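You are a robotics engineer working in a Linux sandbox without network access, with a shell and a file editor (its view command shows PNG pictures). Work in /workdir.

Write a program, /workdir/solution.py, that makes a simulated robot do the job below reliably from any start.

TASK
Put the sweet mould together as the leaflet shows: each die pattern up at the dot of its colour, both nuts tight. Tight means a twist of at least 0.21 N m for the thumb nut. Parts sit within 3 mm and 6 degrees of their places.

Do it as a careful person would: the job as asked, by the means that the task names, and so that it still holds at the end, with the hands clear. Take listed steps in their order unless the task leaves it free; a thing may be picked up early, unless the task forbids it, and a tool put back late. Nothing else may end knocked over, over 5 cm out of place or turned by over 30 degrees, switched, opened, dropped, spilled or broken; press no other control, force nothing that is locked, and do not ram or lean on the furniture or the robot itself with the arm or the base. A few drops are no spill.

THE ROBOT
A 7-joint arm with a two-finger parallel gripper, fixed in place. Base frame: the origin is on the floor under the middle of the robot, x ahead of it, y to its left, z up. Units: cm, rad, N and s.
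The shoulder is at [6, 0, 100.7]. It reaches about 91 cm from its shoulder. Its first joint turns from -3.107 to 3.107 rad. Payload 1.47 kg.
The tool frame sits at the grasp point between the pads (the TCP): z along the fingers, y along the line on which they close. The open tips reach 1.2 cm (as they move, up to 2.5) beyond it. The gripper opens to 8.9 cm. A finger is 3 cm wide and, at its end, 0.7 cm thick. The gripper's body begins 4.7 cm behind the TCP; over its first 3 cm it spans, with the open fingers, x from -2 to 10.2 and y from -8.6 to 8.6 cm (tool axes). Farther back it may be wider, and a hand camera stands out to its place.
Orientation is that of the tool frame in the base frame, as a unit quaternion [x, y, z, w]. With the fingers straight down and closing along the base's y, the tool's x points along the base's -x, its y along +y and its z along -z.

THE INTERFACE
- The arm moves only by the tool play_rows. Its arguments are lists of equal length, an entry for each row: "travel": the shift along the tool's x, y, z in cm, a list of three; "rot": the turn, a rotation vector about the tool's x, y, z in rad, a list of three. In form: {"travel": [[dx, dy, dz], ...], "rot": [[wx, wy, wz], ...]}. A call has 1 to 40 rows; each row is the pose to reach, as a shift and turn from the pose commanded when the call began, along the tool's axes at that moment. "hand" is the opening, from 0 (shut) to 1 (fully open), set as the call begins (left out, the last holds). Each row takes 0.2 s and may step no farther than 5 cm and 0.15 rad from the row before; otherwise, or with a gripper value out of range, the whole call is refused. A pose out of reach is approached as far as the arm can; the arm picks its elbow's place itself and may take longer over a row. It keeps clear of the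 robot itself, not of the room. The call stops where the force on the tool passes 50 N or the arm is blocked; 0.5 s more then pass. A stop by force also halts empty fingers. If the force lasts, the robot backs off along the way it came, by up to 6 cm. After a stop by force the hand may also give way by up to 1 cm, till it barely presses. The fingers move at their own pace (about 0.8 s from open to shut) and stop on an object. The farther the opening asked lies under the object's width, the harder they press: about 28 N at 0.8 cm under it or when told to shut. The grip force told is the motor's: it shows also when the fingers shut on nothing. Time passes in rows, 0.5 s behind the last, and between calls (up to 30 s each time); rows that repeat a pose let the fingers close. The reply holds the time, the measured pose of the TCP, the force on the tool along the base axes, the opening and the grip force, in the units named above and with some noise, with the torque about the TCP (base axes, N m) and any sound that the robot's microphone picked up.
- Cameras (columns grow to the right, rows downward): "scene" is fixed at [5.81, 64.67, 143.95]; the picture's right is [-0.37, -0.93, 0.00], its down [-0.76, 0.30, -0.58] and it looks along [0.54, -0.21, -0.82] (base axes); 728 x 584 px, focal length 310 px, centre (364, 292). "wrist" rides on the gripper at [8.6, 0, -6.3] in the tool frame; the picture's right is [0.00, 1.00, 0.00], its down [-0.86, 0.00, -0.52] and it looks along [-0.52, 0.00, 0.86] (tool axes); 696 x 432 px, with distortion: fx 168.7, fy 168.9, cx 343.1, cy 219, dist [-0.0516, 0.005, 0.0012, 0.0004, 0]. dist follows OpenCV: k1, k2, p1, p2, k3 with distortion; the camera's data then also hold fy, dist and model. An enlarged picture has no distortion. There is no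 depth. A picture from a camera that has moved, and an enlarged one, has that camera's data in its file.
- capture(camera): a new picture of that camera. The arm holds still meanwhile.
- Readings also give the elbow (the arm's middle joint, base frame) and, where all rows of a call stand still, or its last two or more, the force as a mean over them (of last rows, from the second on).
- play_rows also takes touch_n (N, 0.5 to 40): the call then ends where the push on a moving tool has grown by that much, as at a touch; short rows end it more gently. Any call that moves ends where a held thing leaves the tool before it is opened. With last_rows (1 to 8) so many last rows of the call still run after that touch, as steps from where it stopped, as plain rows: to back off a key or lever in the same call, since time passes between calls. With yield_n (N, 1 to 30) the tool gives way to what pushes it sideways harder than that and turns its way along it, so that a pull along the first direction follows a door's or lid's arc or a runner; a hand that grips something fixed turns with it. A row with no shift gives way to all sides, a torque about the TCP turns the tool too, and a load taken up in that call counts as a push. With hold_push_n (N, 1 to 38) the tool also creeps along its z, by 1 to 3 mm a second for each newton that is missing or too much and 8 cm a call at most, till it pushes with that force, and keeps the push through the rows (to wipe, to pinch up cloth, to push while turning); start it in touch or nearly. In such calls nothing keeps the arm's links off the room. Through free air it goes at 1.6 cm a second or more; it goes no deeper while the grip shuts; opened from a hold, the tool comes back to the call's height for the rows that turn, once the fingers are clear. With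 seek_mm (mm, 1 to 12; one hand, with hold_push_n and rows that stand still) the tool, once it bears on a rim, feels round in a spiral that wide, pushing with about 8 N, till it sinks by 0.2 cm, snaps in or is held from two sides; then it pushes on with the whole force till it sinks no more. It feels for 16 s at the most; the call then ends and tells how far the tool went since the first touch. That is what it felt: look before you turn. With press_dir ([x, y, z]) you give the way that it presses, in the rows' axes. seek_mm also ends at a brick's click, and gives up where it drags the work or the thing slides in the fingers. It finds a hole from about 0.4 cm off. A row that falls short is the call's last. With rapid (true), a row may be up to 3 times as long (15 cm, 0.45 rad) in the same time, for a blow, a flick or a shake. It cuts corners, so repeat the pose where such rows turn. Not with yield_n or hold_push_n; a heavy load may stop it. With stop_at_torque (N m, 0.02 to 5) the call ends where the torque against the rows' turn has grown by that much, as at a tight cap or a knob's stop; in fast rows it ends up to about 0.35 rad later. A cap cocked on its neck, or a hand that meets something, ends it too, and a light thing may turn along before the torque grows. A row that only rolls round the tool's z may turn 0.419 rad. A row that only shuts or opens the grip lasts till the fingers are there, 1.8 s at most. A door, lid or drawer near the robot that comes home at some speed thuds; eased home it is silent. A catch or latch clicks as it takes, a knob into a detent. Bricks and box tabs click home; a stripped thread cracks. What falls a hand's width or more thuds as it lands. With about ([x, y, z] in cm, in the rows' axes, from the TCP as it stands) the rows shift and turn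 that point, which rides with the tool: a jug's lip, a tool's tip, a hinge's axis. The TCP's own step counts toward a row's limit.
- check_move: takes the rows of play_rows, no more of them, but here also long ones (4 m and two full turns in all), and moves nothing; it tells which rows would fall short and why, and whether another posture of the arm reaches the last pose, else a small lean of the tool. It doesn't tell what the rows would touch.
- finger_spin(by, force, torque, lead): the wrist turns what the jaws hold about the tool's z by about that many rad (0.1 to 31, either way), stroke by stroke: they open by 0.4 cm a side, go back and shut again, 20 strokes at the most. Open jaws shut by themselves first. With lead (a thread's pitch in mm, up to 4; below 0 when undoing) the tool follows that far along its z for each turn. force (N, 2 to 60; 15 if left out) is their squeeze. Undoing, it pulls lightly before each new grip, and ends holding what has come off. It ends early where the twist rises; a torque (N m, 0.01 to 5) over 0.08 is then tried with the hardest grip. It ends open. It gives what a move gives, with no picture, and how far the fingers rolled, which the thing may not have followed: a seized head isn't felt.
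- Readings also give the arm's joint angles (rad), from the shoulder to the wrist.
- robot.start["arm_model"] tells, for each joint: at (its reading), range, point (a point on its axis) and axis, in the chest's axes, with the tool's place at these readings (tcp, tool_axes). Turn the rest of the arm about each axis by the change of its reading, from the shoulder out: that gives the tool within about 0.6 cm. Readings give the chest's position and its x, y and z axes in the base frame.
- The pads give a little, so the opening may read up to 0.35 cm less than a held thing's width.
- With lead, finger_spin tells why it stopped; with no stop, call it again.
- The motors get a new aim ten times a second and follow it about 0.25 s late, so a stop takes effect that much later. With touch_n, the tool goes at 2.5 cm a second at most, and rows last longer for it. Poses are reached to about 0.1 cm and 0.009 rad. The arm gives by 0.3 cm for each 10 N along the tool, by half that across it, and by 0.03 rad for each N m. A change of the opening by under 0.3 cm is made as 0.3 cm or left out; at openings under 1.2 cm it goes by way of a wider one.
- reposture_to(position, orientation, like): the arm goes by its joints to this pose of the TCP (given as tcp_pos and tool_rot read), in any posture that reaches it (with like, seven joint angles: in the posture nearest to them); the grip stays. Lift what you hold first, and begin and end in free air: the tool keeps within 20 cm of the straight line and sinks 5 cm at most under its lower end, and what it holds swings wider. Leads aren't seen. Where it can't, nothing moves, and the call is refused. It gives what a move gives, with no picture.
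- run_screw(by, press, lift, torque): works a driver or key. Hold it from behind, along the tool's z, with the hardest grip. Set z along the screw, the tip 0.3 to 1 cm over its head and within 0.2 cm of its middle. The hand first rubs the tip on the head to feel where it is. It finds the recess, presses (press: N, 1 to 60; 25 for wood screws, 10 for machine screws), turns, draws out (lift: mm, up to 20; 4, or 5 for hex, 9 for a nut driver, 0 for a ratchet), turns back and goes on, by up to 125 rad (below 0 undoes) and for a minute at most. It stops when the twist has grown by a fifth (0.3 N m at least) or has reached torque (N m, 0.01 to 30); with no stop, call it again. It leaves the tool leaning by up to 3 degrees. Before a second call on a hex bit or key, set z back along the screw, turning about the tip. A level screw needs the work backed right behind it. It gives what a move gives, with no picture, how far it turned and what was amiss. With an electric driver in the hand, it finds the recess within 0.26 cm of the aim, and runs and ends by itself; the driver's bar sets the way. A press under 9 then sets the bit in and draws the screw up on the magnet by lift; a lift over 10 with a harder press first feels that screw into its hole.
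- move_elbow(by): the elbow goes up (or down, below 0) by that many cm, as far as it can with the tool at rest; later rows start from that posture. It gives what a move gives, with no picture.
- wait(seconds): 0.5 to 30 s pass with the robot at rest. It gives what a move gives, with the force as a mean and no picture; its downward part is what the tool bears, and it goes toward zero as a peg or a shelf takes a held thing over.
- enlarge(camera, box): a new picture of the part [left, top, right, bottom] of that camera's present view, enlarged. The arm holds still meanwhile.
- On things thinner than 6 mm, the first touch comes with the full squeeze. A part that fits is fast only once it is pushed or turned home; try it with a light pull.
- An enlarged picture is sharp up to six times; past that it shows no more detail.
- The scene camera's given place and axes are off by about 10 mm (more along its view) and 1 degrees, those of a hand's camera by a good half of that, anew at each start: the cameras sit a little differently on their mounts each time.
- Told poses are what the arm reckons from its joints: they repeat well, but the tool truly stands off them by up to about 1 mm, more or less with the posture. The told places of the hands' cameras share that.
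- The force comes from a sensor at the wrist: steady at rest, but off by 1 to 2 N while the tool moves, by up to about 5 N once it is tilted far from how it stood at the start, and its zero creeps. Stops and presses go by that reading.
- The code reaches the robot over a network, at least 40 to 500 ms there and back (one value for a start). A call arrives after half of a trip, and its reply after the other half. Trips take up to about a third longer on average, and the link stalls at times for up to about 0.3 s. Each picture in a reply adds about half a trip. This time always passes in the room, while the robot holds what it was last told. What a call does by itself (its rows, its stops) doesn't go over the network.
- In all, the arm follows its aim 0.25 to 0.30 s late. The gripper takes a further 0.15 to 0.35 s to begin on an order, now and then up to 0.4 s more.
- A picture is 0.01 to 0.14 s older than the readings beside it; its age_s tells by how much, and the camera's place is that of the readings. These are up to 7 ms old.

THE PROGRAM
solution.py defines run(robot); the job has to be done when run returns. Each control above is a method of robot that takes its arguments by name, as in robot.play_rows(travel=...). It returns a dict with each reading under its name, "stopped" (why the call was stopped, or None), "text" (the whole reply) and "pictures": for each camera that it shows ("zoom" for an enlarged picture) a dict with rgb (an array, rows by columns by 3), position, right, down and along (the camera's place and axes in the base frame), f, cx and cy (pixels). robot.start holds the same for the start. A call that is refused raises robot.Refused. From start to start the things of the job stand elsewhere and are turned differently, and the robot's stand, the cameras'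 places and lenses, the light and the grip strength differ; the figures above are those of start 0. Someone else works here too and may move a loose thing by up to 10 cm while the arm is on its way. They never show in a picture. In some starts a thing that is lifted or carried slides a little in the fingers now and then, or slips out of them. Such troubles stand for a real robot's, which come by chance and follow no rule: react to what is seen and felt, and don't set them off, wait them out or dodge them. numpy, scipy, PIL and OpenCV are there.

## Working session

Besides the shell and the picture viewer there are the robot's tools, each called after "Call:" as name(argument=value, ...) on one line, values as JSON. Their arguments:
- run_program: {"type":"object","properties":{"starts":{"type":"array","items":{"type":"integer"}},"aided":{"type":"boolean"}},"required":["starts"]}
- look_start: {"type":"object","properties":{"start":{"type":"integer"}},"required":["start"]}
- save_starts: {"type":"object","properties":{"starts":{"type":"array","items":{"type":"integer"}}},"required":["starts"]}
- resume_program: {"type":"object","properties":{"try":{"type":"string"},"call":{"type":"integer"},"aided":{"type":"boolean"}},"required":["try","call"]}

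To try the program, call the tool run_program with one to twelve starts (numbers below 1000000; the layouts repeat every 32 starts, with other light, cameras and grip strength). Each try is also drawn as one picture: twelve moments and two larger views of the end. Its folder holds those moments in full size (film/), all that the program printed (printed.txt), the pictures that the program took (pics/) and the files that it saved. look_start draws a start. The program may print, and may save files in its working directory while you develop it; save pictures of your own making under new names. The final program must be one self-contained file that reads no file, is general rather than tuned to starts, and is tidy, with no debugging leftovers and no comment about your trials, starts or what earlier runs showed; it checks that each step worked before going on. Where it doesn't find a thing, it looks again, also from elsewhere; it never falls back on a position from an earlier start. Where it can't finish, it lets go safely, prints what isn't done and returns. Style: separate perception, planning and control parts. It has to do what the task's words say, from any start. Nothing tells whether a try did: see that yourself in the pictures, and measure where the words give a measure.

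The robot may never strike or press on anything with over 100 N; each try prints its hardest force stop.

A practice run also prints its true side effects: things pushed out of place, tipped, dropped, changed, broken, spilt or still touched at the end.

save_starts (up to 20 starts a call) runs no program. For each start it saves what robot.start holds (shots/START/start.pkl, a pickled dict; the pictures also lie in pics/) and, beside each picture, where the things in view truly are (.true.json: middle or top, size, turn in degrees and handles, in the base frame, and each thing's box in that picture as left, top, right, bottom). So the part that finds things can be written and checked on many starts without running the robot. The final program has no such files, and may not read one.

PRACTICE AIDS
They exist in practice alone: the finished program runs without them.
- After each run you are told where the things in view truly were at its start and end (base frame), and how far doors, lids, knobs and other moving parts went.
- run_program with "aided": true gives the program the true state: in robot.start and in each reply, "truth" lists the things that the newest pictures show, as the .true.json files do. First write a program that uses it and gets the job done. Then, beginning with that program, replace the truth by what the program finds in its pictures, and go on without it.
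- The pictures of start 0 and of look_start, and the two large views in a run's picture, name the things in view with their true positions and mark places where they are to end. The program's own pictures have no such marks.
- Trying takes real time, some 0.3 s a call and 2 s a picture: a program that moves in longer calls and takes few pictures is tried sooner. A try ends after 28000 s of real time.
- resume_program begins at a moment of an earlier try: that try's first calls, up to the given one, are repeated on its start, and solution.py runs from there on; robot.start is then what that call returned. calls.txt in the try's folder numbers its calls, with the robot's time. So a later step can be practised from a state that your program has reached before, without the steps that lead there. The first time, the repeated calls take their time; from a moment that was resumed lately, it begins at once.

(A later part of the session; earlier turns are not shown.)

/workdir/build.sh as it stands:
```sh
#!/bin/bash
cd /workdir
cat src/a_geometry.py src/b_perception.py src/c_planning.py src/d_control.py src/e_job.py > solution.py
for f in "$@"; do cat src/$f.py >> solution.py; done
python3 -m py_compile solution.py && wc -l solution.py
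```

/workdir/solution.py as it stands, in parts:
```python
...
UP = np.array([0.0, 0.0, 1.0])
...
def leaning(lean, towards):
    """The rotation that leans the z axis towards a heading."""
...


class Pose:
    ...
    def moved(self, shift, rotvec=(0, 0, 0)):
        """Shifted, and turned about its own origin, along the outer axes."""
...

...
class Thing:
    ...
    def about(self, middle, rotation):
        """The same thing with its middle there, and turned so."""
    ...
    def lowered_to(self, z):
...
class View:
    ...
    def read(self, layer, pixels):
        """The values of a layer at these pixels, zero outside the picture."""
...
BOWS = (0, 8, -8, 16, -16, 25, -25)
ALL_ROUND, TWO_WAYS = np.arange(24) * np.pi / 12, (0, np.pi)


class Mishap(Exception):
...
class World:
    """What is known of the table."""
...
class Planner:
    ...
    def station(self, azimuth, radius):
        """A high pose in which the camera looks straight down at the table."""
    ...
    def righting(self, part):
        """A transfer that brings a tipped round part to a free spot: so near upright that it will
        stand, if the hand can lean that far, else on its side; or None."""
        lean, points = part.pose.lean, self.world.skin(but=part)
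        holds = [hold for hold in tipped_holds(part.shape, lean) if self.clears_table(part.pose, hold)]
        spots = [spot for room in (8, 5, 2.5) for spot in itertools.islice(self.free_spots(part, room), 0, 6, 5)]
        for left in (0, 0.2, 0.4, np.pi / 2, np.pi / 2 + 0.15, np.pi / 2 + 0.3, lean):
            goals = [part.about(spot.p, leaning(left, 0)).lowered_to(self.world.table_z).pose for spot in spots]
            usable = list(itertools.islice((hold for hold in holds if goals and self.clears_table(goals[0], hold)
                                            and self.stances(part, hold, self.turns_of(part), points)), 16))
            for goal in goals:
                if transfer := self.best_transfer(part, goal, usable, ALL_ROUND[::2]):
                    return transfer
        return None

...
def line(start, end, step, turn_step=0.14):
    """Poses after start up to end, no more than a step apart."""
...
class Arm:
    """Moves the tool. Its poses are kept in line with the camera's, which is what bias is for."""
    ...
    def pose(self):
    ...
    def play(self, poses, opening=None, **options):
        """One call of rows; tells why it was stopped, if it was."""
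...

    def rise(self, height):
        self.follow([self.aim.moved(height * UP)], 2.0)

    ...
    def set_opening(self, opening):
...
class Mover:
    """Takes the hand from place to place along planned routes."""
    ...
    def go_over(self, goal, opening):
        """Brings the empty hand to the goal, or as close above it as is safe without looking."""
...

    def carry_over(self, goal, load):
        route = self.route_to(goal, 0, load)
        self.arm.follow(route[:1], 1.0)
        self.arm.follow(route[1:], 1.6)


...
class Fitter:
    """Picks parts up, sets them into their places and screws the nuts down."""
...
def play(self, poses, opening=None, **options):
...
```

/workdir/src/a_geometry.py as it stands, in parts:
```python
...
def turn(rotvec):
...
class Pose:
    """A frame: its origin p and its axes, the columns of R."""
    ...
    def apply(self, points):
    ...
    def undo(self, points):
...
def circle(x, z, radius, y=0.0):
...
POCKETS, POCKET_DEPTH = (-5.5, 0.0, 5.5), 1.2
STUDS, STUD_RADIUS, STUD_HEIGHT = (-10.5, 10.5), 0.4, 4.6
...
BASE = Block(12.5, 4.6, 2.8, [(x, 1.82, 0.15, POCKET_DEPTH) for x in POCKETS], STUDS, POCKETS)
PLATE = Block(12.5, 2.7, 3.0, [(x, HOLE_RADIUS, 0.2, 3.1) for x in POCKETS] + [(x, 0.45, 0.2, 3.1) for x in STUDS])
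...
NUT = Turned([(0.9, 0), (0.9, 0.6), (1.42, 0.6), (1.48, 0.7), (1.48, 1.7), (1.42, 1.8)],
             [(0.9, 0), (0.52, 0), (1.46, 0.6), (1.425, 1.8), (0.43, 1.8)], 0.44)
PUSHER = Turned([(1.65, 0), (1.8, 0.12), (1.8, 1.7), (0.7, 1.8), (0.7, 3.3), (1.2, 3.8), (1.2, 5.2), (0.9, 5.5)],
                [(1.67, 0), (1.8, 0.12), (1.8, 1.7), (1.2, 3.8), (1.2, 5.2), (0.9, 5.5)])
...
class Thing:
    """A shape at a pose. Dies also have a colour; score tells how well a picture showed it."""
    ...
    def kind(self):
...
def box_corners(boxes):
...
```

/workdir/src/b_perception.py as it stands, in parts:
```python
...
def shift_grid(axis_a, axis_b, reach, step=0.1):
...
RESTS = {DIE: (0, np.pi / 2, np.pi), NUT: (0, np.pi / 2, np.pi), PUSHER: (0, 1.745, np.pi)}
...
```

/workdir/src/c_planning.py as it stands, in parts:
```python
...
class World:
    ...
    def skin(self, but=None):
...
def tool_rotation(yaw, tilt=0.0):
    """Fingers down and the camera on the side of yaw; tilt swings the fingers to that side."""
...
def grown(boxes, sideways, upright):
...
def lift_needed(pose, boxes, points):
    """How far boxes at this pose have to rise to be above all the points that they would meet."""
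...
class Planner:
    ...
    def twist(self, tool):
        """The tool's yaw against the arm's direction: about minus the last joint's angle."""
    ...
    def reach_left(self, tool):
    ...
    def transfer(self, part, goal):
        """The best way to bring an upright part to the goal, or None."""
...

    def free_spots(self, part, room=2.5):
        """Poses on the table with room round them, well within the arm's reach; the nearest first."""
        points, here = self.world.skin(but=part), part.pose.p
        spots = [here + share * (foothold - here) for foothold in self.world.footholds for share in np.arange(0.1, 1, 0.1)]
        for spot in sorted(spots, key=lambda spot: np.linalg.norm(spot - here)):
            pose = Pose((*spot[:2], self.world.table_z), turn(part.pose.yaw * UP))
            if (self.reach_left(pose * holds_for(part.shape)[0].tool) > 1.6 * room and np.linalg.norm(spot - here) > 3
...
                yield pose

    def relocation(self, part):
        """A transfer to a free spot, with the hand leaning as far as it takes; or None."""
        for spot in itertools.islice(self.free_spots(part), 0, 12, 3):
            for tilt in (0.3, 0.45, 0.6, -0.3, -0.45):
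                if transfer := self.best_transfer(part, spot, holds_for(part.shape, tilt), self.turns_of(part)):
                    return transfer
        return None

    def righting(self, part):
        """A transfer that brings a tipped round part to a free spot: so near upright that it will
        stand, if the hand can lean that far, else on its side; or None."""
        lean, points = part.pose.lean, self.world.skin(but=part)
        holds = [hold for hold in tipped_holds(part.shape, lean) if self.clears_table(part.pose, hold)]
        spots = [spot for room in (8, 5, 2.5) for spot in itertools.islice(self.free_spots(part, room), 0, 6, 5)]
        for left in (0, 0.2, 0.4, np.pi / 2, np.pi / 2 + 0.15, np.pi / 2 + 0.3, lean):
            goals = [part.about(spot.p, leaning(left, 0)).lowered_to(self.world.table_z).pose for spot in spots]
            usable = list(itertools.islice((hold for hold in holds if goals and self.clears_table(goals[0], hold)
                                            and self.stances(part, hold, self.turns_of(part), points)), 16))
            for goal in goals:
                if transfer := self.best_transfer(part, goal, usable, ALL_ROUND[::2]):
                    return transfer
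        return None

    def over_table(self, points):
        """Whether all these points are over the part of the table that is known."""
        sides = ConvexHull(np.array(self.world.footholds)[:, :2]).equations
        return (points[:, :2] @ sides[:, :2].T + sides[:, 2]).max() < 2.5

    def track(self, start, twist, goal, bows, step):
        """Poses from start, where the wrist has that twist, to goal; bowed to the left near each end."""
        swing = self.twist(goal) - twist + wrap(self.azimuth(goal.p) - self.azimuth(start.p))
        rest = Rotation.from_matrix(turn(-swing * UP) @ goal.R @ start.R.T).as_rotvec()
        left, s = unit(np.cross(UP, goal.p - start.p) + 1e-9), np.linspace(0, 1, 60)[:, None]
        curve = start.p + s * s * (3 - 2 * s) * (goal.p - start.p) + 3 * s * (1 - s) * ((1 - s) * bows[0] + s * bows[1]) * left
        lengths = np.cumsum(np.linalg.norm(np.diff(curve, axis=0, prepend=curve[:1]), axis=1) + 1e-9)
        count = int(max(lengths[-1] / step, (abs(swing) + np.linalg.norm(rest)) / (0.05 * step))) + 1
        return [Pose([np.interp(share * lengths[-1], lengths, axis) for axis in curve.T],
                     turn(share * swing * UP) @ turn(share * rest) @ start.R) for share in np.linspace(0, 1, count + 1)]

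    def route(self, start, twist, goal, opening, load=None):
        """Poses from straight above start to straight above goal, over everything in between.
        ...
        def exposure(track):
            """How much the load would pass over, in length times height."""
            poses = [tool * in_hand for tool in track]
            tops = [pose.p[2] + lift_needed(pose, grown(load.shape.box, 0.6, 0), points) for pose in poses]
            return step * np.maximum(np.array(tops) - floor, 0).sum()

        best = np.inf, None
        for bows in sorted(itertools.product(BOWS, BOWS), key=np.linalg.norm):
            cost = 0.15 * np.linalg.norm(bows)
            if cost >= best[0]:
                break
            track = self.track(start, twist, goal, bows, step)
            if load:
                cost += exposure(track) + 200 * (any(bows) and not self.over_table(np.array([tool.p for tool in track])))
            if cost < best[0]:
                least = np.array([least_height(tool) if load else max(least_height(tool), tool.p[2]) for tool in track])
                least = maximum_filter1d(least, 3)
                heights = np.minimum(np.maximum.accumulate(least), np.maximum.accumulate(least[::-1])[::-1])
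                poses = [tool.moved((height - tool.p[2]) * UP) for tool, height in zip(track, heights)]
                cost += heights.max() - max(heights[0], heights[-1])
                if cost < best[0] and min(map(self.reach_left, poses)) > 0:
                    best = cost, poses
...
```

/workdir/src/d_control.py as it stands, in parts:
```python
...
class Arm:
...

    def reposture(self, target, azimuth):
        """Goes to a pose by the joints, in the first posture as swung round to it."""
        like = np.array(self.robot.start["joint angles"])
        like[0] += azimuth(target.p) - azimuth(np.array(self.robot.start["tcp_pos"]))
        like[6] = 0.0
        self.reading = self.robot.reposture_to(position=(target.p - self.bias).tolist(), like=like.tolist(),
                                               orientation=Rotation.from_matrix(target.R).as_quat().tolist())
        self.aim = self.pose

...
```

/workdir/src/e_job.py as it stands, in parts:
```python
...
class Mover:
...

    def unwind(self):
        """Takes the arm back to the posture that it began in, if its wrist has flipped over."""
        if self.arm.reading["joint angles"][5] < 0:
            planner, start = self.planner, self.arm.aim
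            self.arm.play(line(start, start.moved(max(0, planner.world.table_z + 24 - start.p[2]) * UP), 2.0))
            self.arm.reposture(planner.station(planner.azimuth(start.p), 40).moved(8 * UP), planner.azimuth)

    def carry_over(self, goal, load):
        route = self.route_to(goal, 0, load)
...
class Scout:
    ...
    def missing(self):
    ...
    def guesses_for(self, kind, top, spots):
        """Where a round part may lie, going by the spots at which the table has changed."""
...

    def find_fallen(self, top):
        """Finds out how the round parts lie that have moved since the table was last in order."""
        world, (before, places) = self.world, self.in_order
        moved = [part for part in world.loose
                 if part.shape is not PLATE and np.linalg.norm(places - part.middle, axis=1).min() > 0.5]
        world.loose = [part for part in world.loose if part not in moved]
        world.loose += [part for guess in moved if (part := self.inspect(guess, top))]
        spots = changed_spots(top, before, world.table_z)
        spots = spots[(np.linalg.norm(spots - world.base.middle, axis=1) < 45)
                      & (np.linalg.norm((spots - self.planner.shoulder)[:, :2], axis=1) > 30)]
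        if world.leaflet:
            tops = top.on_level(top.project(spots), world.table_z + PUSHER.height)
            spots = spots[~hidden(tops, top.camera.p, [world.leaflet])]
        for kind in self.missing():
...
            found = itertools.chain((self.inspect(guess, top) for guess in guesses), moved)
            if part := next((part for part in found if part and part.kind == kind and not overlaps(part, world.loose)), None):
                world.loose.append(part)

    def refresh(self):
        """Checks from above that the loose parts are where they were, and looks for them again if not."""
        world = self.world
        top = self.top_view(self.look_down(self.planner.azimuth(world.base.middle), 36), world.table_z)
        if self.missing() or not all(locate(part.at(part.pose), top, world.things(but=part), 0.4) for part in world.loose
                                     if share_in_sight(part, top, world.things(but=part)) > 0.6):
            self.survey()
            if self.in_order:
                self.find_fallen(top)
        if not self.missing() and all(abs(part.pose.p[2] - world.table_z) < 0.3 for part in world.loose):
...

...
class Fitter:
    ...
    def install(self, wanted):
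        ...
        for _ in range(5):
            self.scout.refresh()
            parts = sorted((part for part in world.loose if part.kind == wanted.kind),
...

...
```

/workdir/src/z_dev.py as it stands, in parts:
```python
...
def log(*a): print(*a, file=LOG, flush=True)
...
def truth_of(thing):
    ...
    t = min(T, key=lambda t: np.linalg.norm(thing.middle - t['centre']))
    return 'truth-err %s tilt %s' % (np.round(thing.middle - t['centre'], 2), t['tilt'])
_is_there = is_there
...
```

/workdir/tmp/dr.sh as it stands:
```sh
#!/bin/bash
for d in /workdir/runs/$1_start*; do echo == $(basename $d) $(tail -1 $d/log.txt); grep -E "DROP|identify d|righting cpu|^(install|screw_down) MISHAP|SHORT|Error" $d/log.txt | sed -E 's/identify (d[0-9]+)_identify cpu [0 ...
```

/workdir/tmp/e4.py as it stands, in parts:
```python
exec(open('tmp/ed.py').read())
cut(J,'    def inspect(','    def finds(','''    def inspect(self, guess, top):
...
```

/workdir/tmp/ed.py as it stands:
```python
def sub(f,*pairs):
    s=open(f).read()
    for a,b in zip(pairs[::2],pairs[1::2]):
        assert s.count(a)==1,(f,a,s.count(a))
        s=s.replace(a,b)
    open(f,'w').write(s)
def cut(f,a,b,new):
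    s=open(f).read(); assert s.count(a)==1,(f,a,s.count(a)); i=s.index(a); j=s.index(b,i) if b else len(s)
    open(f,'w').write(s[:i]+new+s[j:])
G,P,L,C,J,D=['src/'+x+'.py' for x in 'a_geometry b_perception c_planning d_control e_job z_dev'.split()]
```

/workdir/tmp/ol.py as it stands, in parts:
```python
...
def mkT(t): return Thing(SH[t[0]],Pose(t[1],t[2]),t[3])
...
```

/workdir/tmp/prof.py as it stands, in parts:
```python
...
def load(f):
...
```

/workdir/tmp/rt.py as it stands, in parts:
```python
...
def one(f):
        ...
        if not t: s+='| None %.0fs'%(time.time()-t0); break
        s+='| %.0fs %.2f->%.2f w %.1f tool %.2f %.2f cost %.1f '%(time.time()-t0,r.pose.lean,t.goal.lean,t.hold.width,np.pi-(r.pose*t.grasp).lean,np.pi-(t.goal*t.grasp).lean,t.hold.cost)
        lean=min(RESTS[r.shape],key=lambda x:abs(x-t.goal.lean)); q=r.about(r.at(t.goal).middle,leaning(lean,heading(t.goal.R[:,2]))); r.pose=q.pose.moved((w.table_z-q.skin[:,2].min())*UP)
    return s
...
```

```bash
cd /workdir && cat > tmp/e1.py <<'E'
exec(open('tmp/ed.py').read())
sub(L,'''            goals = [part.about(spot.p, leaning(left, 0)).lowered_to(self.world.table_z).pose for spot in spots]
''','''            goals = [part.about(spot.p, leaning(left, self.azimuth(spot.p))).lowered_to(self.world.table_z).pose
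                     for spot in spots]
''','usable, ALL_ROUND[::2])','usable, CROSSWISE if np.sin(left) > 0.8 else ALL_ROUND[::2])',
'''ALL_ROUND, TWO_WAYS = np.arange(24) * np.pi / 12, (0, np.pi)
''','''ALL_ROUND, TWO_WAYS = np.arange(24) * np.pi / 12, (0, np.pi)
CROSSWISE = ALL_ROUND[[5, 6, 7, 17, 18, 19]]
''','stand, if the hand can lean that far, else on its side; or None."""','stand, if the hand can lean that far, else on its side and across the arm; or None."""')
cut(C,'    def reposture(self','    def rise(self','''    def reposture(self, target, azimuth):
        """Goes to a pose by the joints, ending with the elbow up."""
        self.reading = self.robot.reposture_to(position=(target.p - self.bias).tolist(),
                                               orientation=Rotation.from_matrix(target.R).as_quat().tolist(),
                                               like=[azimuth, 0, 0, 1.8, 0, 1.5, 0])
        self.aim = self.pose

''')
cut(J,'    def unwind(self','    def carry_over','''    def unwind(self):
        """Takes the arm back to its usual posture if the wrist has flipped over."""
        if self.arm.reading["joint angles"][5] < 0:
            start, azimuth = self.arm.aim, self.planner.azimuth(self.arm.aim.p)
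            self.arm.play(line(start, start.moved(max(0, self.planner.world.table_z + 24 - start.p[2]) * UP), 2.0))
            self.arm.reposture(self.planner.station(azimuth, 40).moved(8 * UP), azimuth)

''')
E
python3 tmp/e1.py; python3 tmp/rt.py runs/021_start34/d049_identify.pkl runs/021_start45/d037_identify.pkl runs/021_start39/d079_identify.pkl runs/020_start13/d053_identify.pkl; ./build.sh; cat >> solution.py <<'E'

def run(robot):
    np.set_printoptions(precision=2,suppress=True)
    f=Fitter(robot); print(robot.start['joint angles'],robot.start['tcp_pos'])
    f.arm.set_opening(5)
    f.mover.unwind(); print(f.arm.reading['joint angles'],f.arm.pose.p,f.arm.reading['stopped'],f.arm.reading['t'])
    f.mover.go_over(f.planner.station(0.5,45),0); print(f.arm.reading['joint angles'],f.arm.pose.p)
E
grep -n "SHORT" -B8 runs/021_start45/log.txt | head -12 | cut -c1-170
```

```text
021s34/d049 mb nut true 90 err 0.2 | 10s 1.57->1.57 w 3.0 tool 0.30 0.30 cost 1.2 | 7s 1.57->0.20 w 3.0 tool 0.90 0.47 cost 2.1 | upright True
021s45/d037 mb nut true 180 err 0.1 | 4s 3.14->1.87 w 3.0 tool 0.90 0.37 cost 1.6 | 4s 1.57->1.57 w 3.0 tool 0.00 0.00 cost 1.0 | 4s 1.57->1.57 w 3.0 tool 0.00 0.00 cost 1.0 
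021s39/d079 pusher true 100 err 0.1 | 9s 1.75->1.57 w 3.6 tool 0.00 0.17 cost 0.6 | 5s 1.75->0.20 w 2.4 tool 0.60 0.95 cost 1.8 | upright True
020s13/d053 mb nut true 180 err 0.1 | 61s 3.14->3.14 w 3.0 tool 0.15 0.15 cost 3.0 | 4s 3.14->1.87 w 3.0 tool 0.90 0.37 cost 1.6 | 4s 1.57->1.57 w 3.0 tool 0.00 0.00 cost 1.0 
1657 solution.py
200-turn_up t 356.9 thumb nut[29.492 44.216 74.873]
201-route t 356.9
202-  route cpu 0.2 None
203-  settle 0.12 0.04
204-  play ['feel_down', 'descend_to'] t 404.1 [28.472 43.931 76.969] F [-0.6, 0.9, -0.2] Tz -0.13 w 4.31 g 0.0 q7 -0.34  []
205-  play ['set_opening', 'grip'] t 406.4 [28.482 43.951 76.979] F [-1.1, 1.1, 0.0] Tz -0.19 w 3.0 g 28.2 q7 -0.34  []
206-route t 406.4 thumb nut[29.492 44.216 74.873]
207-  route cpu 0.1 n 22 top 3.8 bow 0.3
208:  SHORT [22.592 52.441 80.669] [21.318 54.447 80.438] [1.126, 1.353, 0.644, 0.435, 2.606, -1.518, -2.238] ['chest position: [-0.0, 0.01, 100.69]', 'chest axes: [[1.0,
209-turn_up MISHAP the arm didn't get where it was sent
210-install MISHAP the arm didn't get where it was sent
211-let_go t 413.5
```

Call:
resume_program(try="021_start45", call=201)

```text
start 45: the program crashed; ended at 414 s after 0 calls; force stops 0; side effects: sp nut0 is still touched; picture: runs/022_start45/film.png
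truly, at the start (base frame, cm): pink die middle [24.6, 61.8, 75.4], turned 152.0 degrees; green die middle [17.6, 55.8, 75.4], turned 146.0 degrees; yellow die middle [34.3, 62.1, 75.4], turned -70.0 degrees; mould plate middle [33.8, 37.8, 75.5], turned -47.0 degrees; wooden pusher middle [55.0, 43.6, 76.8], turned -34.0 degrees; wooden pusher middle [49.6, 26.1, 76.8], turned -27.0 degrees; wooden pusher middle [73.8, 28.6, 76.8], turned -132.0 degrees; thumb nut middle [58.9, 36.1, 74.9], turned -19.0 degrees; thumb nut middle [54.5, 8.9, 74.9], turned 169.0 degrees
truly, at the end (base frame, cm): pink die middle [38.3, 48.3, 77.0], turned 137.0 degrees; green die middle [42.2, 44.4, 77.0], turned 116.0 degrees; yellow die middle [46.1, 40.4, 77.0], turned -85.0 degrees; mould plate middle [42.2, 44.3, 78.3], turned -45.0 degrees; wooden pusher middle [55.0, 43.6, 76.8], turned -34.0 degrees; wooden pusher middle [49.6, 26.1, 76.8], turned -27.0 degrees; wooden pusher middle [73.8, 28.6, 76.8], turned -132.0 degrees; thumb nut middle [21.5, 51.8, 78.7], turned -65.0 degrees; thumb nut middle [54.5, 8.9, 74.9], turned 169.0 degrees; mould leaflet middle [63.7, 59.9, 87.3], turned -52.0 degrees
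Traceback (most recent call last):
  File "solution.py", line 1661, in run
    f=Fitter(robot); print(robot.start['joint angles'],robot.start['tcp_pos'])
  File "solution.py", line 1419, in __init__
    self.camera, self.planner = Camera(robot, self.arm), Planner(self.world, shoulder)
                                ~~~~~~^^^^^^^^^^^^^^^^^
  File "solution.py", line 1187, in __init__
    self.robot, self.arm, self.lens = robot, arm, robot.start["pictures"]["wrist"]
                                                  ~~~~~~~~~~~~~~~~~~~~~~~^^^^^^^^^
KeyError: 'wrist'
```

```bash
cd /workdir && sed -i "s/cost %.1f '%(time.time()-t0,/at %s cost %.1f '%(time.time()-t0,/; s/np.pi-(t.goal\*t.grasp).lean,t.hold.cost)/np.pi-(t.goal*t.grasp).lean,str(w.base.pose.undo(t.goal.p)[:2])+' r %.0f dir %.2f'%(np.linalg.norm((t.goal.p-p.shoulder)[:2]),wrap(heading(t.goal.R[:,2])-p.azimuth(t.goal.p))),t.hold.cost)/" tmp/rt.py; python3 tmp/rt.py runs/021_start45/d037_identify.pkl runs/020_start13/d053_identify.pkl;  ./build.sh; cat >> solution.py <<'E'

def run(robot):
    np.set_printoptions(precision=2,suppress=True)
    arm=Arm(robot); p=Planner(World(),np.array([6,0,100.7])); m=Mover(arm,p); print(robot.start['joint angles'],robot.start['tcp_pos'])
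    arm.set_opening(5)
    m.unwind(); print(arm.reading['joint angles'],arm.pose.p,arm.reading['stopped'],arm.reading['t'])
    m.go_over(p.station(0.5,45),0); print(arm.reading['joint angles'],arm.pose.p)
E
```

```text
021s45/d037 mb nut true 180 err 0.1 | 5s 3.14->1.87 w 3.0 tool 0.90 0.37 at [21.55  4.9 ] r 64 dir 1.58 cost 1.6 | 4s 1.57->1.57 w 3.0 tool 0.00 0.00 at [21.41  0.92] r 60 dir 1.59 cost 1.0 | 4s 1.57->1.57 w 3.0 tool 0.00 0.00 at [24.67  2.71] r 63 dir 1.59 cost 1.0 
020s13/d053 mb nut true 180 err 0.1 | 69s 3.14->3.14 w 3.0 tool 0.15 0.15 at [ 3.55 -9.3 ] r 48 dir -0.00 cost 3.0 | 5s 3.14->1.87 w 3.0 tool 0.90 0.37 at [22.5   3.07] r 62 dir 1.85 cost 1.6 | 3s 1.57->1.57 w 3.0 tool 0.00 0.00 at [20.43  3.56] r 62 dir 1.85 cost 1.0 
1657 solution.py
```

Call:
resume_program(try="021_start45", call=201)

```text
start 45: the program ran to its end; ended at 425 s after 4 calls; force stops 0; side effects: none; picture: runs/023_start45/film.png
truly, at the start (base frame, cm): pink die middle [24.6, 61.8, 75.4], turned 152.0 degrees; green die middle [17.6, 55.8, 75.4], turned 146.0 degrees; yellow die middle [34.3, 62.1, 75.4], turned -70.0 degrees; mould plate middle [33.8, 37.8, 75.5], turned -47.0 degrees; wooden pusher middle [55.0, 43.6, 76.8], turned -34.0 degrees; wooden pusher middle [49.6, 26.1, 76.8], turned -27.0 degrees; wooden pusher middle [73.8, 28.6, 76.8], turned -132.0 degrees; thumb nut middle [58.9, 36.1, 74.9], turned -19.0 degrees; thumb nut middle [54.5, 8.9, 74.9], turned 169.0 degrees
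truly, at the end (base frame, cm): pink die middle [38.3, 48.3, 77.0], turned 137.0 degrees; green die middle [42.2, 44.4, 77.0], turned 116.0 degrees; yellow die middle [46.1, 40.4, 77.0], turned -85.0 degrees; mould plate middle [42.2, 44.3, 78.3], turned -45.0 degrees; wooden pusher middle [55.0, 43.6, 76.8], turned -34.0 degrees; wooden pusher middle [49.6, 26.1, 76.8], turned -27.0 degrees; wooden pusher middle [73.8, 28.6, 76.8], turned -132.0 degrees; thumb nut middle [19.7, 50.4, 74.9], turned -69.0 degrees; thumb nut middle [54.5, 8.9, 74.9], turned 169.0 degrees
[1.126, 1.353, 0.644, 0.435, 2.606, -1.518, -2.238] [22.65, 52.38, 80.74]
[1.29, -0.679, -0.021, 2.407, -0.017, 0.871, 0.014] [ 18.07  38.11 111.91] None 421.5
[0.789, -0.483, -0.267, 2.457, -0.232, 0.625, 0.173] [ 45.57  21.5  104.81]
```

```bash
cd /workdir && cat > tmp/e1.py <<'E'
exec(open('tmp/ed.py').read())
cut(L,'    def free_spots','    def relocation','''    def off_table(self, points):
        """How far each point lies outside the part of the table that is known."""
        sides = ConvexHull(np.array(self.world.footholds)[:, :2]).equations
        return (points[:, :2] @ sides[:, :2].T + sides[:, 2]).max(1)

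    def free_spots(self, part, room=2.5, reach=4):
        """Poses on the table with that much room round them and reach to spare; the nearest first."""
        points, here = self.world.skin(but=part), part.pose.p
        spots = here + shift_grid((1, 0, 0), (0, 1, 0), 50, 2.5)
        for spot in sorted(spots[self.off_table(spots) < 0], key=lambda spot: np.linalg.norm(spot - here)):
            pose = Pose((*spot[:2], self.world.table_z), turn(part.pose.yaw * UP))
            if (self.reach_left(Pose(pose.p, tool_rotation(0))) > reach and np.linalg.norm(spot - here) > 3
                    and lift_needed(pose, grown(part.shape.box, room, 0), points) <= 0):
                yield pose

''')
cut(L,'    def over_table','    def track','')
sub(L,'''                cost += exposure(track) + 200 * (any(bows) and not self.over_table(np.array([tool.p for tool in track])))''',
'''                strays = any(bows) and self.off_table(np.array([tool.p for tool in track])).max() > 2.5
                cost += exposure(track) + 200 * strays''',
'''        spots = [spot for room in (8, 5, 2.5) for spot in itertools.islice(self.free_spots(part, room), 0, 6, 5)]''',
'''        spots = [spot for room, reach in ((8, 18), (5, 18), (2.5, 18), (2.5, 4))
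                 for spot in itertools.islice(self.free_spots(part, room, reach), 0, 9, 8)]''','free_spots(part), 0, 12, 3)','free_spots(part), 0, 32, 8)')
E
python3 tmp/e1.py; python3 tmp/rt.py runs/021_start34/d049_identify.pkl runs/021_start45/d037_identify.pkl runs/021_start39/d{035,079}_identify.pkl runs/020_start11/d{016,132}_identify.pkl runs/021_start36/d045_identify.pkl runs/020_start13/d013_identify.pkl; sed -i 's/^DROP_SHAPES.*/DROP_SHAPES = (NUT, PUSHER)/' src/z_drop.py; ./build.sh z_dev z_drop
```

```text
021s34/d049 mb nut true 90 err 0.2 | 9s 1.57->1.57 w 3.0 tool 0.30 0.30 at [12.86 -8.67] r 47 dir 1.85 cost 1.0 | 5s 1.57->0.20 w 3.0 tool 0.90 0.47 at [ 10.18 -11.21] r 45 dir -1.57 cost 1.6 | upright True
021s45/d037 mb nut true 180 err 0.1 | 4s 3.14->1.87 w 3.0 tool 0.90 0.37 at [  4.39 -10.99] r 46 dir 1.33 cost 1.6 | 3s 1.57->0.20 w 3.0 tool 0.45 0.92 at [ 25.81 -14.6 ] r 47 dir 1.57 cost 1.9 | upright True
021s39/d035 mb nut true 180 err 0.1 | 19s 3.14->3.14 w 3.0 tool 0.00 0.00 at [18.64 -3.19] r 52 dir -0.66 cost 1.3 | 4s 3.14->1.87 w 3.0 tool 0.90 0.37 at [26.73 -4.54] r 54 dir -1.59 cost 1.6 | 4s 1.57->0.20 w 3.0 tool 0.45 0.92 at [23.26 -4.66] r 52 dir 1.05 cost 1.3 
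021s39/d079 pusher true 100 err 0.1 | 9s 1.75->1.57 w 3.6 tool 0.00 0.17 at [15.31 10.09] r 64 dir 1.87 cost 0.6 | 10s 1.75->0.20 w 2.4 tool 0.60 0.95 at [-3.69 -9.56] r 43 dir 1.06 cost 1.3 | upright True
020s11/d016 die true 180 err 0.2 | 3s 3.14->1.57 w 3.6 tool 0.90 0.67 at [19.99  0.24] r 48 dir 1.86 cost 2.5 | 10s 1.57->0.40 w 3.6 tool 0.60 0.57 at [ 18.65 -12.5 ] r 35 dir 1.06 cost 1.2 | upright True
020s11/d132 pusher true 100 err 0.2 | 4s 1.75->0.00 w 2.4 tool 0.90 0.84 at [21.7   0.82] r 49 dir -1.68 cost 2.1 | upright True
021s36/d045 mb nut true 90 err 0.1 | 4s 1.57->0.20 w 3.0 tool 0.90 0.47 at [20.95 -8.25] r 49 dir 1.57 cost 1.6 | upright True
020s13/d013 die true 36 err 0.2 | 8s 0.63->0.00 w 3.6 tool 0.15 0.48 at [ 15.79 -13.9 ] r 44 dir -1.59 cost 1.2 | upright True
1806 solution.py
```

```bash
cd /workdir && cat > tmp/e1.py <<'E'
exec(open('tmp/ed.py').read())
sub(L,'''        for left in (0, 0.2, 0.4, np.pi / 2, np.pi / 2 + 0.15, np.pi / 2 + 0.3, lean):''','''        for left in (0, 0.2, 0.4, side, side + 0.15, side + 0.3, lean):''',
'''        lean, points = part.pose.lean, self.world.skin(but=part)''','''        lean, side, points = part.pose.lean, RESTS[part.shape][1], self.world.skin(but=part)''')
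E
python3 tmp/e1.py; ./build.sh z_dev z_drop
```

```text
1806 solution.py
```

Call:
run_program(starts=[36,39,45,42], aided=true)

```text
start 36: the program ran to its end; ended at 2716 s after 1232 calls; force stops 0; side effects: sp pusher1 on the floor; picture: runs/024_start36/film.png
truly, at the start (base frame, cm): pink die middle [-1.7, 67.1, 75.4], turned -95.0 degrees; green die middle [7.5, 63.7, 75.4], turned 73.0 degrees; yellow die middle [17.6, 78.7, 75.4], turned -160.0 degrees; mould plate middle [18.2, 48.9, 75.5], turned 124.0 degrees; wooden pusher middle [55.5, 31.1, 76.8], turned -172.0 degrees; wooden pusher middle [30.8, 34.0, 76.8], turned -173.0 degrees; wooden pusher middle [55.6, 41.8, 76.8], turned 158.0 degrees; thumb nut middle [41.3, 37.0, 74.9], turned -16.0 degrees; thumb nut middle [47.1, 23.9, 74.9], turned -76.0 degrees
truly, at the end (base frame, cm): yellow die middle [35.5, 51.1, 77.0], turned 170.0 degrees; mould plate middle [31.6, 55.0, 78.3], turned 135.0 degrees; wooden pusher middle [31.6, 55.0, 81.1], turned -117.0 degrees; wooden pusher middle [-49.0, -4.3, 1.6], turned -76.0 degrees; wooden pusher middle [27.8, 58.9, 81.1], turned -173.0 degrees; thumb nut middle [24.2, 62.4, 80.7], turned -54.0 degrees; thumb nut middle [39.0, 47.5, 80.7], turned -59.0 degrees
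putting on thumb nut 1: dropped on purpose
putting on thumb nut 2: dropped on purpose
fitting pusher 1: dropped on purpose
fitting pusher 2: the arm didn't get where it was sent
fitting pusher 2: the arm was stopped: stopped in row 1: the arm was blocked (arm near the robot's body); the commanded pose is now the measured one
fitting pusher 2: dropped on purpose
fitting pusher 3: it can't be found
fitting pusher 3: it can't be found
fitting pusher 3: it can't be found
fitting pusher 3: it can't be found
fitting pusher 3: it can't be found
fitting pusher 3: it can't be found
fitting pusher 3: it can't be found
Not done: fitting pusher 3, and the steps after it.

start 39: the program ran to its end; ended at 3005 s after 1336 calls; force stops 0; side effects: none; picture: runs/024_start39/film.png
truly, at the start (base frame, cm): pink die middle [12.2, 44.9, 75.4], turned -89.0 degrees; green die middle [26.2, 54.3, 75.4], turned 60.0 degrees; yellow die middle [29.3, 62.7, 75.4], turned -66.0 degrees; mould plate middle [27.9, 30.5, 75.5], turned -41.0 degrees; wooden pusher middle [44.0, 19.6, 76.8], turned 29.0 degrees; wooden pusher middle [73.8, 17.8, 76.8], turned 83.0 degrees; wooden pusher middle [59.8, 23.1, 76.8], turned 78.0 degrees; thumb nut middle [48.9, 11.6, 74.9], turned -114.0 degrees; thumb nut middle [52.6, 19.0, 74.9], turned 60.0 degrees
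truly, at the end (base frame, cm): yellow die middle [46.2, 33.3, 77.0], turned -89.0 degrees; mould plate middle [42.3, 37.2, 78.3], turned -45.0 degrees; wooden pusher middle [42.2, 37.1, 81.1], turned 112.0 degrees; wooden pusher middle [38.4, 41.2, 81.1], turned 109.0 degrees; thumb nut middle [49.6, 29.8, 80.7], turned -13.0 degrees; thumb nut middle [34.8, 44.7, 80.7], turned -149.0 degrees
fitting the yellow die: the arm was stopped: stopped in row 8: the held thing left the tool; the commanded pose is now the measured one
putting on thumb nut 1: dropped on purpose
putting on thumb nut 1: the fingers met something on their way down
putting on thumb nut 2: dropped on purpose
putting on thumb nut 2: the arm was stopped: stopped in row 8: the held thing left the tool; the commanded pose is now the measured one
fitting pusher 1: dropped on purpose
fitting pusher 2: dropped on purpose
fitting pusher 2: it can't be found
fitting pusher 3: it can't be found
fitting pusher 3: it can't be found
fitting pusher 3: it can't be found
fitting pusher 3: it can't be found
fitting pusher 3: it can't be found
fitting pusher 3: it can't be found
fitting pusher 3: it can't be found
Not done: fitting pusher 3, and the steps after it.

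start 45: the program ran to its end; ended at 2353 s after 1084 calls; force stops 0; side effects: none; picture: runs/024_start45/film.png
truly, at the start (base frame, cm): pink die middle [24.6, 61.8, 75.4], turned 152.0 degrees; green die middle [17.6, 55.8, 75.4], turned 146.0 degrees; yellow die middle [34.3, 62.1, 75.4], turned -70.0 degrees; mould plate middle [33.8, 37.8, 75.5], turned -47.0 degrees; wooden pusher middle [55.0, 43.6, 76.8], turned -34.0 degrees; wooden pusher middle [49.6, 26.1, 76.8], turned -27.0 degrees; wooden pusher middle [73.8, 28.6, 76.8], turned -132.0 degrees; thumb nut middle [58.9, 36.1, 74.9], turned -19.0 degrees; thumb nut middle [54.5, 8.9, 74.9], turned 169.0 degrees
truly, at the end (base frame, cm): mould plate middle [42.2, 44.4, 78.3], turned -45.0 degrees; wooden pusher middle [42.2, 44.3, 81.1], turned -72.0 degrees; wooden pusher middle [38.4, 48.3, 81.1], turned 2.0 degrees; wooden pusher middle [46.1, 40.6, 81.1], turned -64.0 degrees; thumb nut middle [34.8, 51.8, 80.7], turned -131.0 degrees; thumb nut middle [49.6, 36.9, 80.7], turned 69.0 degrees
putting on thumb nut 1: dropped on purpose
putting on thumb nut 2: dropped on purpose
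fitting pusher 1: dropped on purpose
fitting pusher 2: dropped on purpose
fitting pusher 3: dropped on purpose
Done: the mould is put together.

start 42: the program ran to its end; ended at 1613 s after 864 calls; force stops 0; side effects: none; picture: runs/024_start42/film.png
truly, at the start (base frame, cm): pink die middle [12.0, 65.9, 75.4], turned 109.0 degrees; green die middle [13.4, 56.5, 75.4], turned 158.0 degrees; yellow die middle [24.2, 64.6, 75.4], turned -88.0 degrees; mould plate middle [29.2, 32.6, 75.5], turned -47.0 degrees; wooden pusher middle [50.6, 25.9, 76.8], turned 177.0 degrees; wooden pusher middle [51.9, 41.3, 76.8], turned 92.0 degrees; wooden pusher middle [59.4, 14.7, 76.8], turned -42.0 degrees; thumb nut middle [40.9, 16.0, 74.9], turned 5.0 degrees; thumb nut middle [57.0, 6.3, 74.9], turned 17.0 degrees
truly, at the end (base frame, cm): mould plate middle [35.2, 44.3, 78.3], turned -45.0 degrees; wooden pusher middle [35.2, 44.4, 81.1], turned -45.0 degrees; wooden pusher middle [31.3, 48.3, 81.1], turned 108.0 degrees; wooden pusher middle [39.0, 40.5, 81.1], turned -9.0 degrees; thumb nut middle [27.7, 51.8, 80.7], turned -25.0 degrees; thumb nut middle [42.6, 36.9, 80.7], turned 47.0 degrees
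putting on thumb nut 1: dropped on purpose
putting on thumb nut 2: dropped on purpose
fitting pusher 1: dropped on purpose
fitting pusher 2: dropped on purpose
fitting pusher 3: dropped on purpose
Done: the mould is put together.
```

```bash
cd /workdir; tmp/dr.sh 024 110 | grep -v "on purpose" | awk '/^==/{n=0} n++<30' | sed 's/ w [0-9].*//; s/truth-err//; s/righting cpu [0-9.]*/R/'
```

```text
== 024_start36 end t 2716.1 cpu 1228.898329552
DROP thumb nut [-10.881 -3.944 8.675] goal [-10.476 -0.046 6.765]
 d040 0.87 lean 0 -> 0.72 lean 180  [-0.02 -0.15 0.02] tilt 180
 R lean 3.14 -> 3.14 at [12.276 52.851 75.816]
 d042 0.98 lean 0 -> 0.74 lean 180  [-0.03 -0.06 0.02] tilt 180
 R lean 3.14 -> 1.87 at [15.646 49.779 75.905]
 d044 0.99 lean 0 -> 0.91 lean 0  [ 0.03 -0.13 0.02] tilt 0
DROP thumb nut [11.666 -0.078 8.827] goal [10.422 0.371 6.736]
 d056 0.96 lean 0 -> 0.75 lean 180  [-0.07 -0.12 0.02] tilt 180
 R lean 3.14 -> 1.87 at [41.61 27.774 75.905]
 d058 0.95 lean 0 -> 0.92 lean 0  [ 0. -0.09 0.02] tilt 0
DROP pusher [-6.007 -2.884 8.664] goal [-5.407 0.007 4.394]
 d072 0.51 lean 152 -> NO -0.26  [-31.88 23.69 -1.37] tilt 0
 d073 0.46 lean 32 -> NO -0.31  [-19.2 10.2 -0.81] tilt 0
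 d082 0.43 lean 29 -> NO -0.16  [ 0.76 4.69 -5.47] tilt 0
 SHORT [-7.349 64.758 88.037] [-9.701 64.849 88.075] [-1.255, -0.918, 2.843, 0.932, 0.333, 1.442, 0.672] ['che
install MISHAP the arm didn't get where it was sent
install MISHAP the arm was blocked (arm near the robot's body)
 d084 0.45 lean 146 -> NO -0.19  [ 0.79 4.38 -5.35] tilt 0
 d085 0.41 lean 35 -> NO -0.33  [ 8.73 -6.87 -5.1 ] tilt 0
DROP pusher [-0.026 -1.604 7.11 ] goal [-0.041 0.094 4.544]
 d090 0.78 lean 1 -> 0.66 lean 0  [-0. -0.05 -0.06] tilt 0
 d091 0.43 lean 160 -> NO -0.35  [ 4.19 -1.31 -5.81] tilt 0
 d092 0.34 lean 139 -> NO -0.20  [-0.06 4.8 -5.6 ] tilt 0
 d100 0.45 lean 148 -> NO -0.30  [ 1.41 3.79 -5.41] tilt 0
 d101 0.39 lean 148 -> NO -0.24  [ 0.57 4.36 -5.49] tilt 0
install MISHAP it can't be found
 d103 0.41 lean 157 -> NO -0.21  [ 1.69 3.31 -5.79] tilt 0
 d104 0.41 lean 26 -> NO -0.20  [ 0.74 4.69 -5.46] tilt 0
install MISHAP it can't be found
== 024_start39 end t 3004.8 cpu 1604.826627094
install MISHAP the held thing left the tool
 d023 0.92 lean 0 -> 0.89 lean 0  [0.04 0.09 0.01] tilt 0
DROP thumb nut [-8.768 5.515 7.207] goal [-10.473 0.034 6.473]
 d040 0.92 lean 0 -> 0.90 lean 0  [0.04 0.09 0.01] tilt 0
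install MISHAP the fingers met something on their way down
DROP thumb nut [11.162 -0.784 8.644] goal [10.47 -0.281 6.568]
 d055 0.97 lean 0 -> 0.68 lean 180  [0.01 0.03 0.01] tilt 180
 R lean 3.14 -> 1.87 at [21.93 37.085 75.895]
install MISHAP the held thing left the tool
 d057 0.97 lean 0 -> 0.75 lean 180  [-0.03 0.08 0.01] tilt 180
 R lean 3.14 -> 1.87 at [19.152 44.736 75.895]
 d059 0.96 lean 0 -> 0.90 lean 0  [0.05 0.08 0.01] tilt 0
DROP pusher [-6.911 -3.323 8.892] goal [-5.493 -0.079 4.44 ]
 d072 0.77 lean 151 -> NO -0.21  [-24.91 23.45 -0.04] tilt 0
 d073 0.61 lean 142 -> NO -0.23  [-20.41 19.58 -1.23] tilt 0
 d074 0.75 lean 152 -> NO -0.21  [-24.53 23.24 0.17] tilt 0
 d075 0.53 lean 158 -> NO -0.14  [-21.08 19.13 -1.96] tilt 0
 d076 0.59 lean 159 -> NO -0.14  [-16.65 15.36 -1.52] tilt 0
 d084 0.58 lean 169 -> NO -0.09  [ 12.52 -10.98 -4. ] tilt 0
 d085 0.55 lean 171 -> NO -0.21  [ 13.19 -10.86 -5.53] tilt 0
 d086 0.44 lean 25 -> NO -0.03  [ 9.03 -6.85 -6.34] tilt 0
DROP pusher [-0.116 0.023 7.291] goal [ 0.008 -0.166 4.424]
 d091 0.69 lean 18 -> NO 0.12  [ 1.24 1.52 -2.73] tilt 0
 d092 0.35 lean 161 -> NO -0.07  [ 0.36 1.23 -1.32] tilt 0
 d093 0.50 lean 145 -> NO -0.09  [-4.13 6.14 -5.52] tilt 0
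 d094 0.69 lean 18 -> NO 0.13  [ 1.24 1.52 -2.73] tilt 0
 d095 0.35 lean 161 -> NO -0.08  [ 0.36 1.23 -1.32] tilt 0
 d096 0.50 lean 145 -> NO -0.04  [-4.13 6.14 -5.52] tilt 0
install MISHAP it can't be found
== 024_start42 end t 1613.0 cpu 373.555782858
DROP thumb nut [-11.45 -2.423 8.656] goal [-10.493 0.049 6.435]
 d035 0.82 lean 0 -> NO 0.17  [-3.32 3.71 -5.75] tilt 0
 d037 0.83 lean 0 -> 0.79 lean 0  [0.01 0.15 0.04] tilt 0
DROP thumb nut [12.887 -1.261 8.771] goal [10.469 0.236 6.738]
 d048 0.92 lean 0 -> 0.91 lean 0  [0.02 0.07 0.05] tilt 0
 d049 0.73 lean 0 -> 0.65 lean 0  [0.07 0.14 0. ] tilt 0
DROP pusher [-6.23 1.462 8.915] goal [-5.572 0.027 4.437]
 d063 0.50 lean 15 -> 0.64 lean 0  [ 0.06 0.06 -0.03] tilt 0
DROP pusher [ 0.089 -0.965 7.086] goal [ 0.059 -0.048 4.322]
 d075 0.47 lean 75 -> 0.40 lean 82  [0.03 0.09 0.03] tilt 83
 R lean 1.43 -> 0.20 at [49.692 25.752 74.379]
 d076 0.65 lean 0 -> 0.66 lean 0  [0.07 0.14 0. ] tilt 0
DROP pusher [ 5.538 -2.289 8.953] goal [ 5.597 -0.129 4.32 ]
 d088 0.60 lean 3 -> 0.65 lean 0  [ 0.04 0.07 -0.02] tilt 0
== 024_start45 end t 2352.4 cpu 559.987866931
DROP thumb nut [-9.845 -2.535 8.69 ] goal [-10.488 0.118 6.535]
 d036 0.56 lean 154 -> 0.45 lean 90  [-0.44 -0.36 -0. ] tilt 90
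 R lean 1.57 -> 1.57 at [33.195 35.564 75.45 ]
 d038 0.54 lean 8 -> 0.59 lean 90  [-0.13 0.05 -0.05] tilt 90
 R lean 1.57 -> 0.20 at [40.328 26.92 74.148]
 d039 0.94 lean 0 -> 0.93 lean 0  [-0.07 0.06 -0.03] tilt 0
DROP thumb nut [12.892 -0.57 8.697] goal [10.428 0.205 6.621]
 d052 0.88 lean 0 -> 0.74 lean 180  [-0.02 0. -0.03] tilt 180
 R lean 3.14 -> 1.87 at [57.677 14.963 75.858]
 d054 0.85 lean 0 -> 0.91 lean 0  [-0.08 0.05 -0.03] tilt 0
DROP pusher [-3.488 4.94 7.055] goal [-5.503 -0.032 4.373]
 d067 0.62 lean 156 -> 0.51 lean 100  [-0.1 0.06 -0.04] tilt 100
 R lean 1.75 -> 1.75 at [57.336 14.14 76.037]
 d069 0.42 lean 98 -> 0.49 lean 100  [-0.06 0.1 -0.04] tilt 100
 R lean 1.75 -> 0.20 at [54.397 11.173 74.297]
 d070 0.72 lean 0 -> 0.66 lean 0  [-0.11 0.05 -0.08] tilt 0
DROP pusher [-0.705 -4.411 7.194] goal [-0.133 0.115 4.481]
 d081 0.65 lean 0 -> 0.73 lean 0  [-0.07 0.06 -0.08] tilt 0
DROP pusher [6.008 6.098 7.1 ] goal [ 5.519 -0.023 4.337]
 d098 0.65 lean 153 -> 0.46 lean 100  [-0.03 -0.02 -0.04] tilt 100
 R lean 1.75 -> 1.75 at [53.659 19.253 76.037]
 d100 0.46 lean 101 -> 0.53 lean 100  [-0.06 0.03 -0.04] tilt 100
 R lean 1.75 -> 0.40 at [51.008 15.605 74.612]
 d101 0.76 lean 0 -> 0.68 lean 0  [-0.1 -0.02 -0.08] tilt 0
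```

```bash
cd /workdir && cat > tmp/e1.py <<'E'
exec(open('tmp/ed.py').read())
cut(J,'    def unwind(self','    def carry_over','''    def unwind(self):
        """Takes the arm back to its usual posture if its shoulder or its wrist has flipped over."""
        joints, start = self.arm.reading["joint angles"], self.arm.aim
        if joints[5] < 0 or max(abs(joints[2]), abs(joints[4])) > 2.3:
            azimuth = self.planner.azimuth(start.p)
            high = self.planner.station(azimuth, 44).moved(8 * UP)
            clear = start.moved(max(0, self.planner.world.table_z + 16 - start.p[2]) * UP)
            self.arm.play(line(start, clear, 2.0) + line(clear, Pose(high.p, start.R), 2.5))
            self.arm.reposture(high, azimuth)

''')
sub(J,'def find_fallen(self, top):','def find_fallen(self, top, wanted):','''            guesses = self.guesses_for(kind, top, spots[:6]) if kind[0] is not PLATE else ()
''','''            guesses = itertools.chain([wanted] * (wanted.kind == kind), self.guesses_for(kind, top, spots[:6]))
''','        for kind in self.missing():\n','        for kind in [kind for kind in self.missing() if kind[0] is not PLATE]:\n',
'def refresh(self):','def refresh(self, wanted):','self.find_fallen(top)','self.find_fallen(top, wanted)','self.scout.refresh()','self.scout.refresh(wanted)',
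'''        """Finds out how the round parts lie that have moved since the table was last in order."""''',
'''        """Finds out how the round parts lie that have moved since the table was last in order.
        One of them may have dropped straight into the place where it is wanted."""''')
sub(L,'''            """How much the load would pass over, in length times height."""''','''            """How much the load would pass over, in length times height. It counts for more in front
            of the base, where something that is lost may roll off the table."""''',
'''            return step * np.maximum(np.array(tops) - floor, 0).sum()''','''            in_front = self.world.base.pose.undo(np.array([pose.p for pose in poses]))[:, 1] < -0.5
            return step * np.maximum(np.array(tops) - floor, 0) @ (1 + 3 * in_front * (load.shape is PUSHER))''')
open(D,'a').write('''_rep = Arm.reposture
def reposture(self, *a):
    q = self.reading['joint angles']; p = self.pose.p; _rep(self, *a); log('UNWIND', p, q, '->', self.reading['joint angles'], self.reading['stopped'])
Arm.reposture = reposture
''')
E
python3 tmp/e1.py; cat > tmp/t1.py <<'E'
exec(open('tmp/ol.py').read())
import json
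ims=[]
for f in sys.argv[1:]:
    d=pickle.load(open(f,'rb')); o=[mkT(t) for t in d['others']]
    w=World(); w.table_z=d['z']; w.base=o[0]; w.leaflet=o[1]; w.loose=o[2:]
    w.footholds=list(w.base.pose.apply(box_corners(BASE.box)[0,::2]))+list(w.leaflet.pose.apply([(-15,0,0),(15,0,0)]))+[p.pose.p for p in w.loose]
    p=Planner(w,np.array([6,0,100.7])); im=np.full((330,520,3),255,np.uint8); B=w.base.pose
    px=lambda q:(int(160+8*B.undo(q)[0]),int(180-8*B.undo(q)[1]))
    w.fitted=[Thing(NUT,B*Pose((x,0,5.8))) for x in STUDS]; w.loose=[t for t in w.loose if t.shape is not NUT]
    for q in w.skin(): cv2.circle(im,px(q),1,(150,150,150),-1)
    for x in POCKETS:
        goal=B*Pose((x,0,4.4)); part=min([t for t in w.loose if t.shape is PUSHER],key=lambda t:np.linalg.norm(t.pose.p-goal.p))
        t=p.transfer(part,goal); st=part.pose*t.grasp; t0=time.time(); r=p.route(st,p.twist(st),t.goal*t.grasp,2.4,part)
        print(f[5:16],'%.1fs n %d top %.1f'%(time.time()-t0,len(r),max(q.p[2] for q in r)-st.p[2]))
        for q in r: cv2.circle(im,px(q.p),3,(0,0,255) if q.p[2]-st.p[2]>2 else (0,160,0),-1)
        part.pose=goal; w.loose.remove(part); w.fitted.append(part)
    ims.append(im)
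cv2.imwrite('tmp/m.jpg',np.vstack([np.hstack(ims[k:k+2]) for k in range(0,len(ims),2)]))
E
python3 tmp/t1.py runs/024_start36/d040_identify.pkl runs/024_start39/d040_identify.pkl runs/024_start42/d037_identify.pkl runs/024_start45/d036_identify.pkl runs/021_start34/d036_identify.pkl runs/020_start11/d063_identify.pkl
```

```text
024_start36 1.7s n 35 top 8.9
024_start36 1.7s n 27 top 10.8
024_start36 1.4s n 28 top 7.3
024_start39 1.9s n 34 top 7.1
024_start39 1.3s n 23 top 10.8
024_start39 1.7s n 29 top 10.8
024_start42 1.2s n 21 top 8.9
024_start42 1.6s n 25 top 7.3
024_start42 1.1s n 30 top 7.3
024_start45 1.2s n 18 top 8.9
024_start45 1.7s n 26 top 7.3Traceback (most recent call last):
  File "/workdir/tmp/t1.py", line 14, in <module>
    t=p.transfer(part,goal); st=part.pose*t.grasp; t0=time.time(); r=p.route(st,p.twist(st),t.goal*t.grasp,2.4,part)
                                          ^^^^^^^
AttributeError: 'NoneType' object has no attribute 'grasp'
```

View /workdir/tmp/m.jpg

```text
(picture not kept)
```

```bash
cd /workdir && rm tmp/m.jpg; sed -i 's/t=p.transfer(part,goal); st=/t=p.transfer(part,goal)\n        if not t: continue\n        st=/' tmp/t1.py; sed -i "s/^        print(f\[5:16\].*/        cv2.putText(im,'%.1f'%(max(q.p[2] for q in r)-st.p[2]),(int(140+9*x),20),0,.5,(0,0,0))/" tmp/t1.py; cp tmp/t1.py tmp/routes.py; python3 tmp/routes.py runs/024_start36/d040_identify.pkl runs/024_start39/d040_identify.pkl runs/024_start42/d037_identify.pkl runs/024_start45/d036_identify.pkl runs/021_start34/d036_identify.pkl runs/020_start11/d063_identify.pkl
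```

```text
(no output)
```

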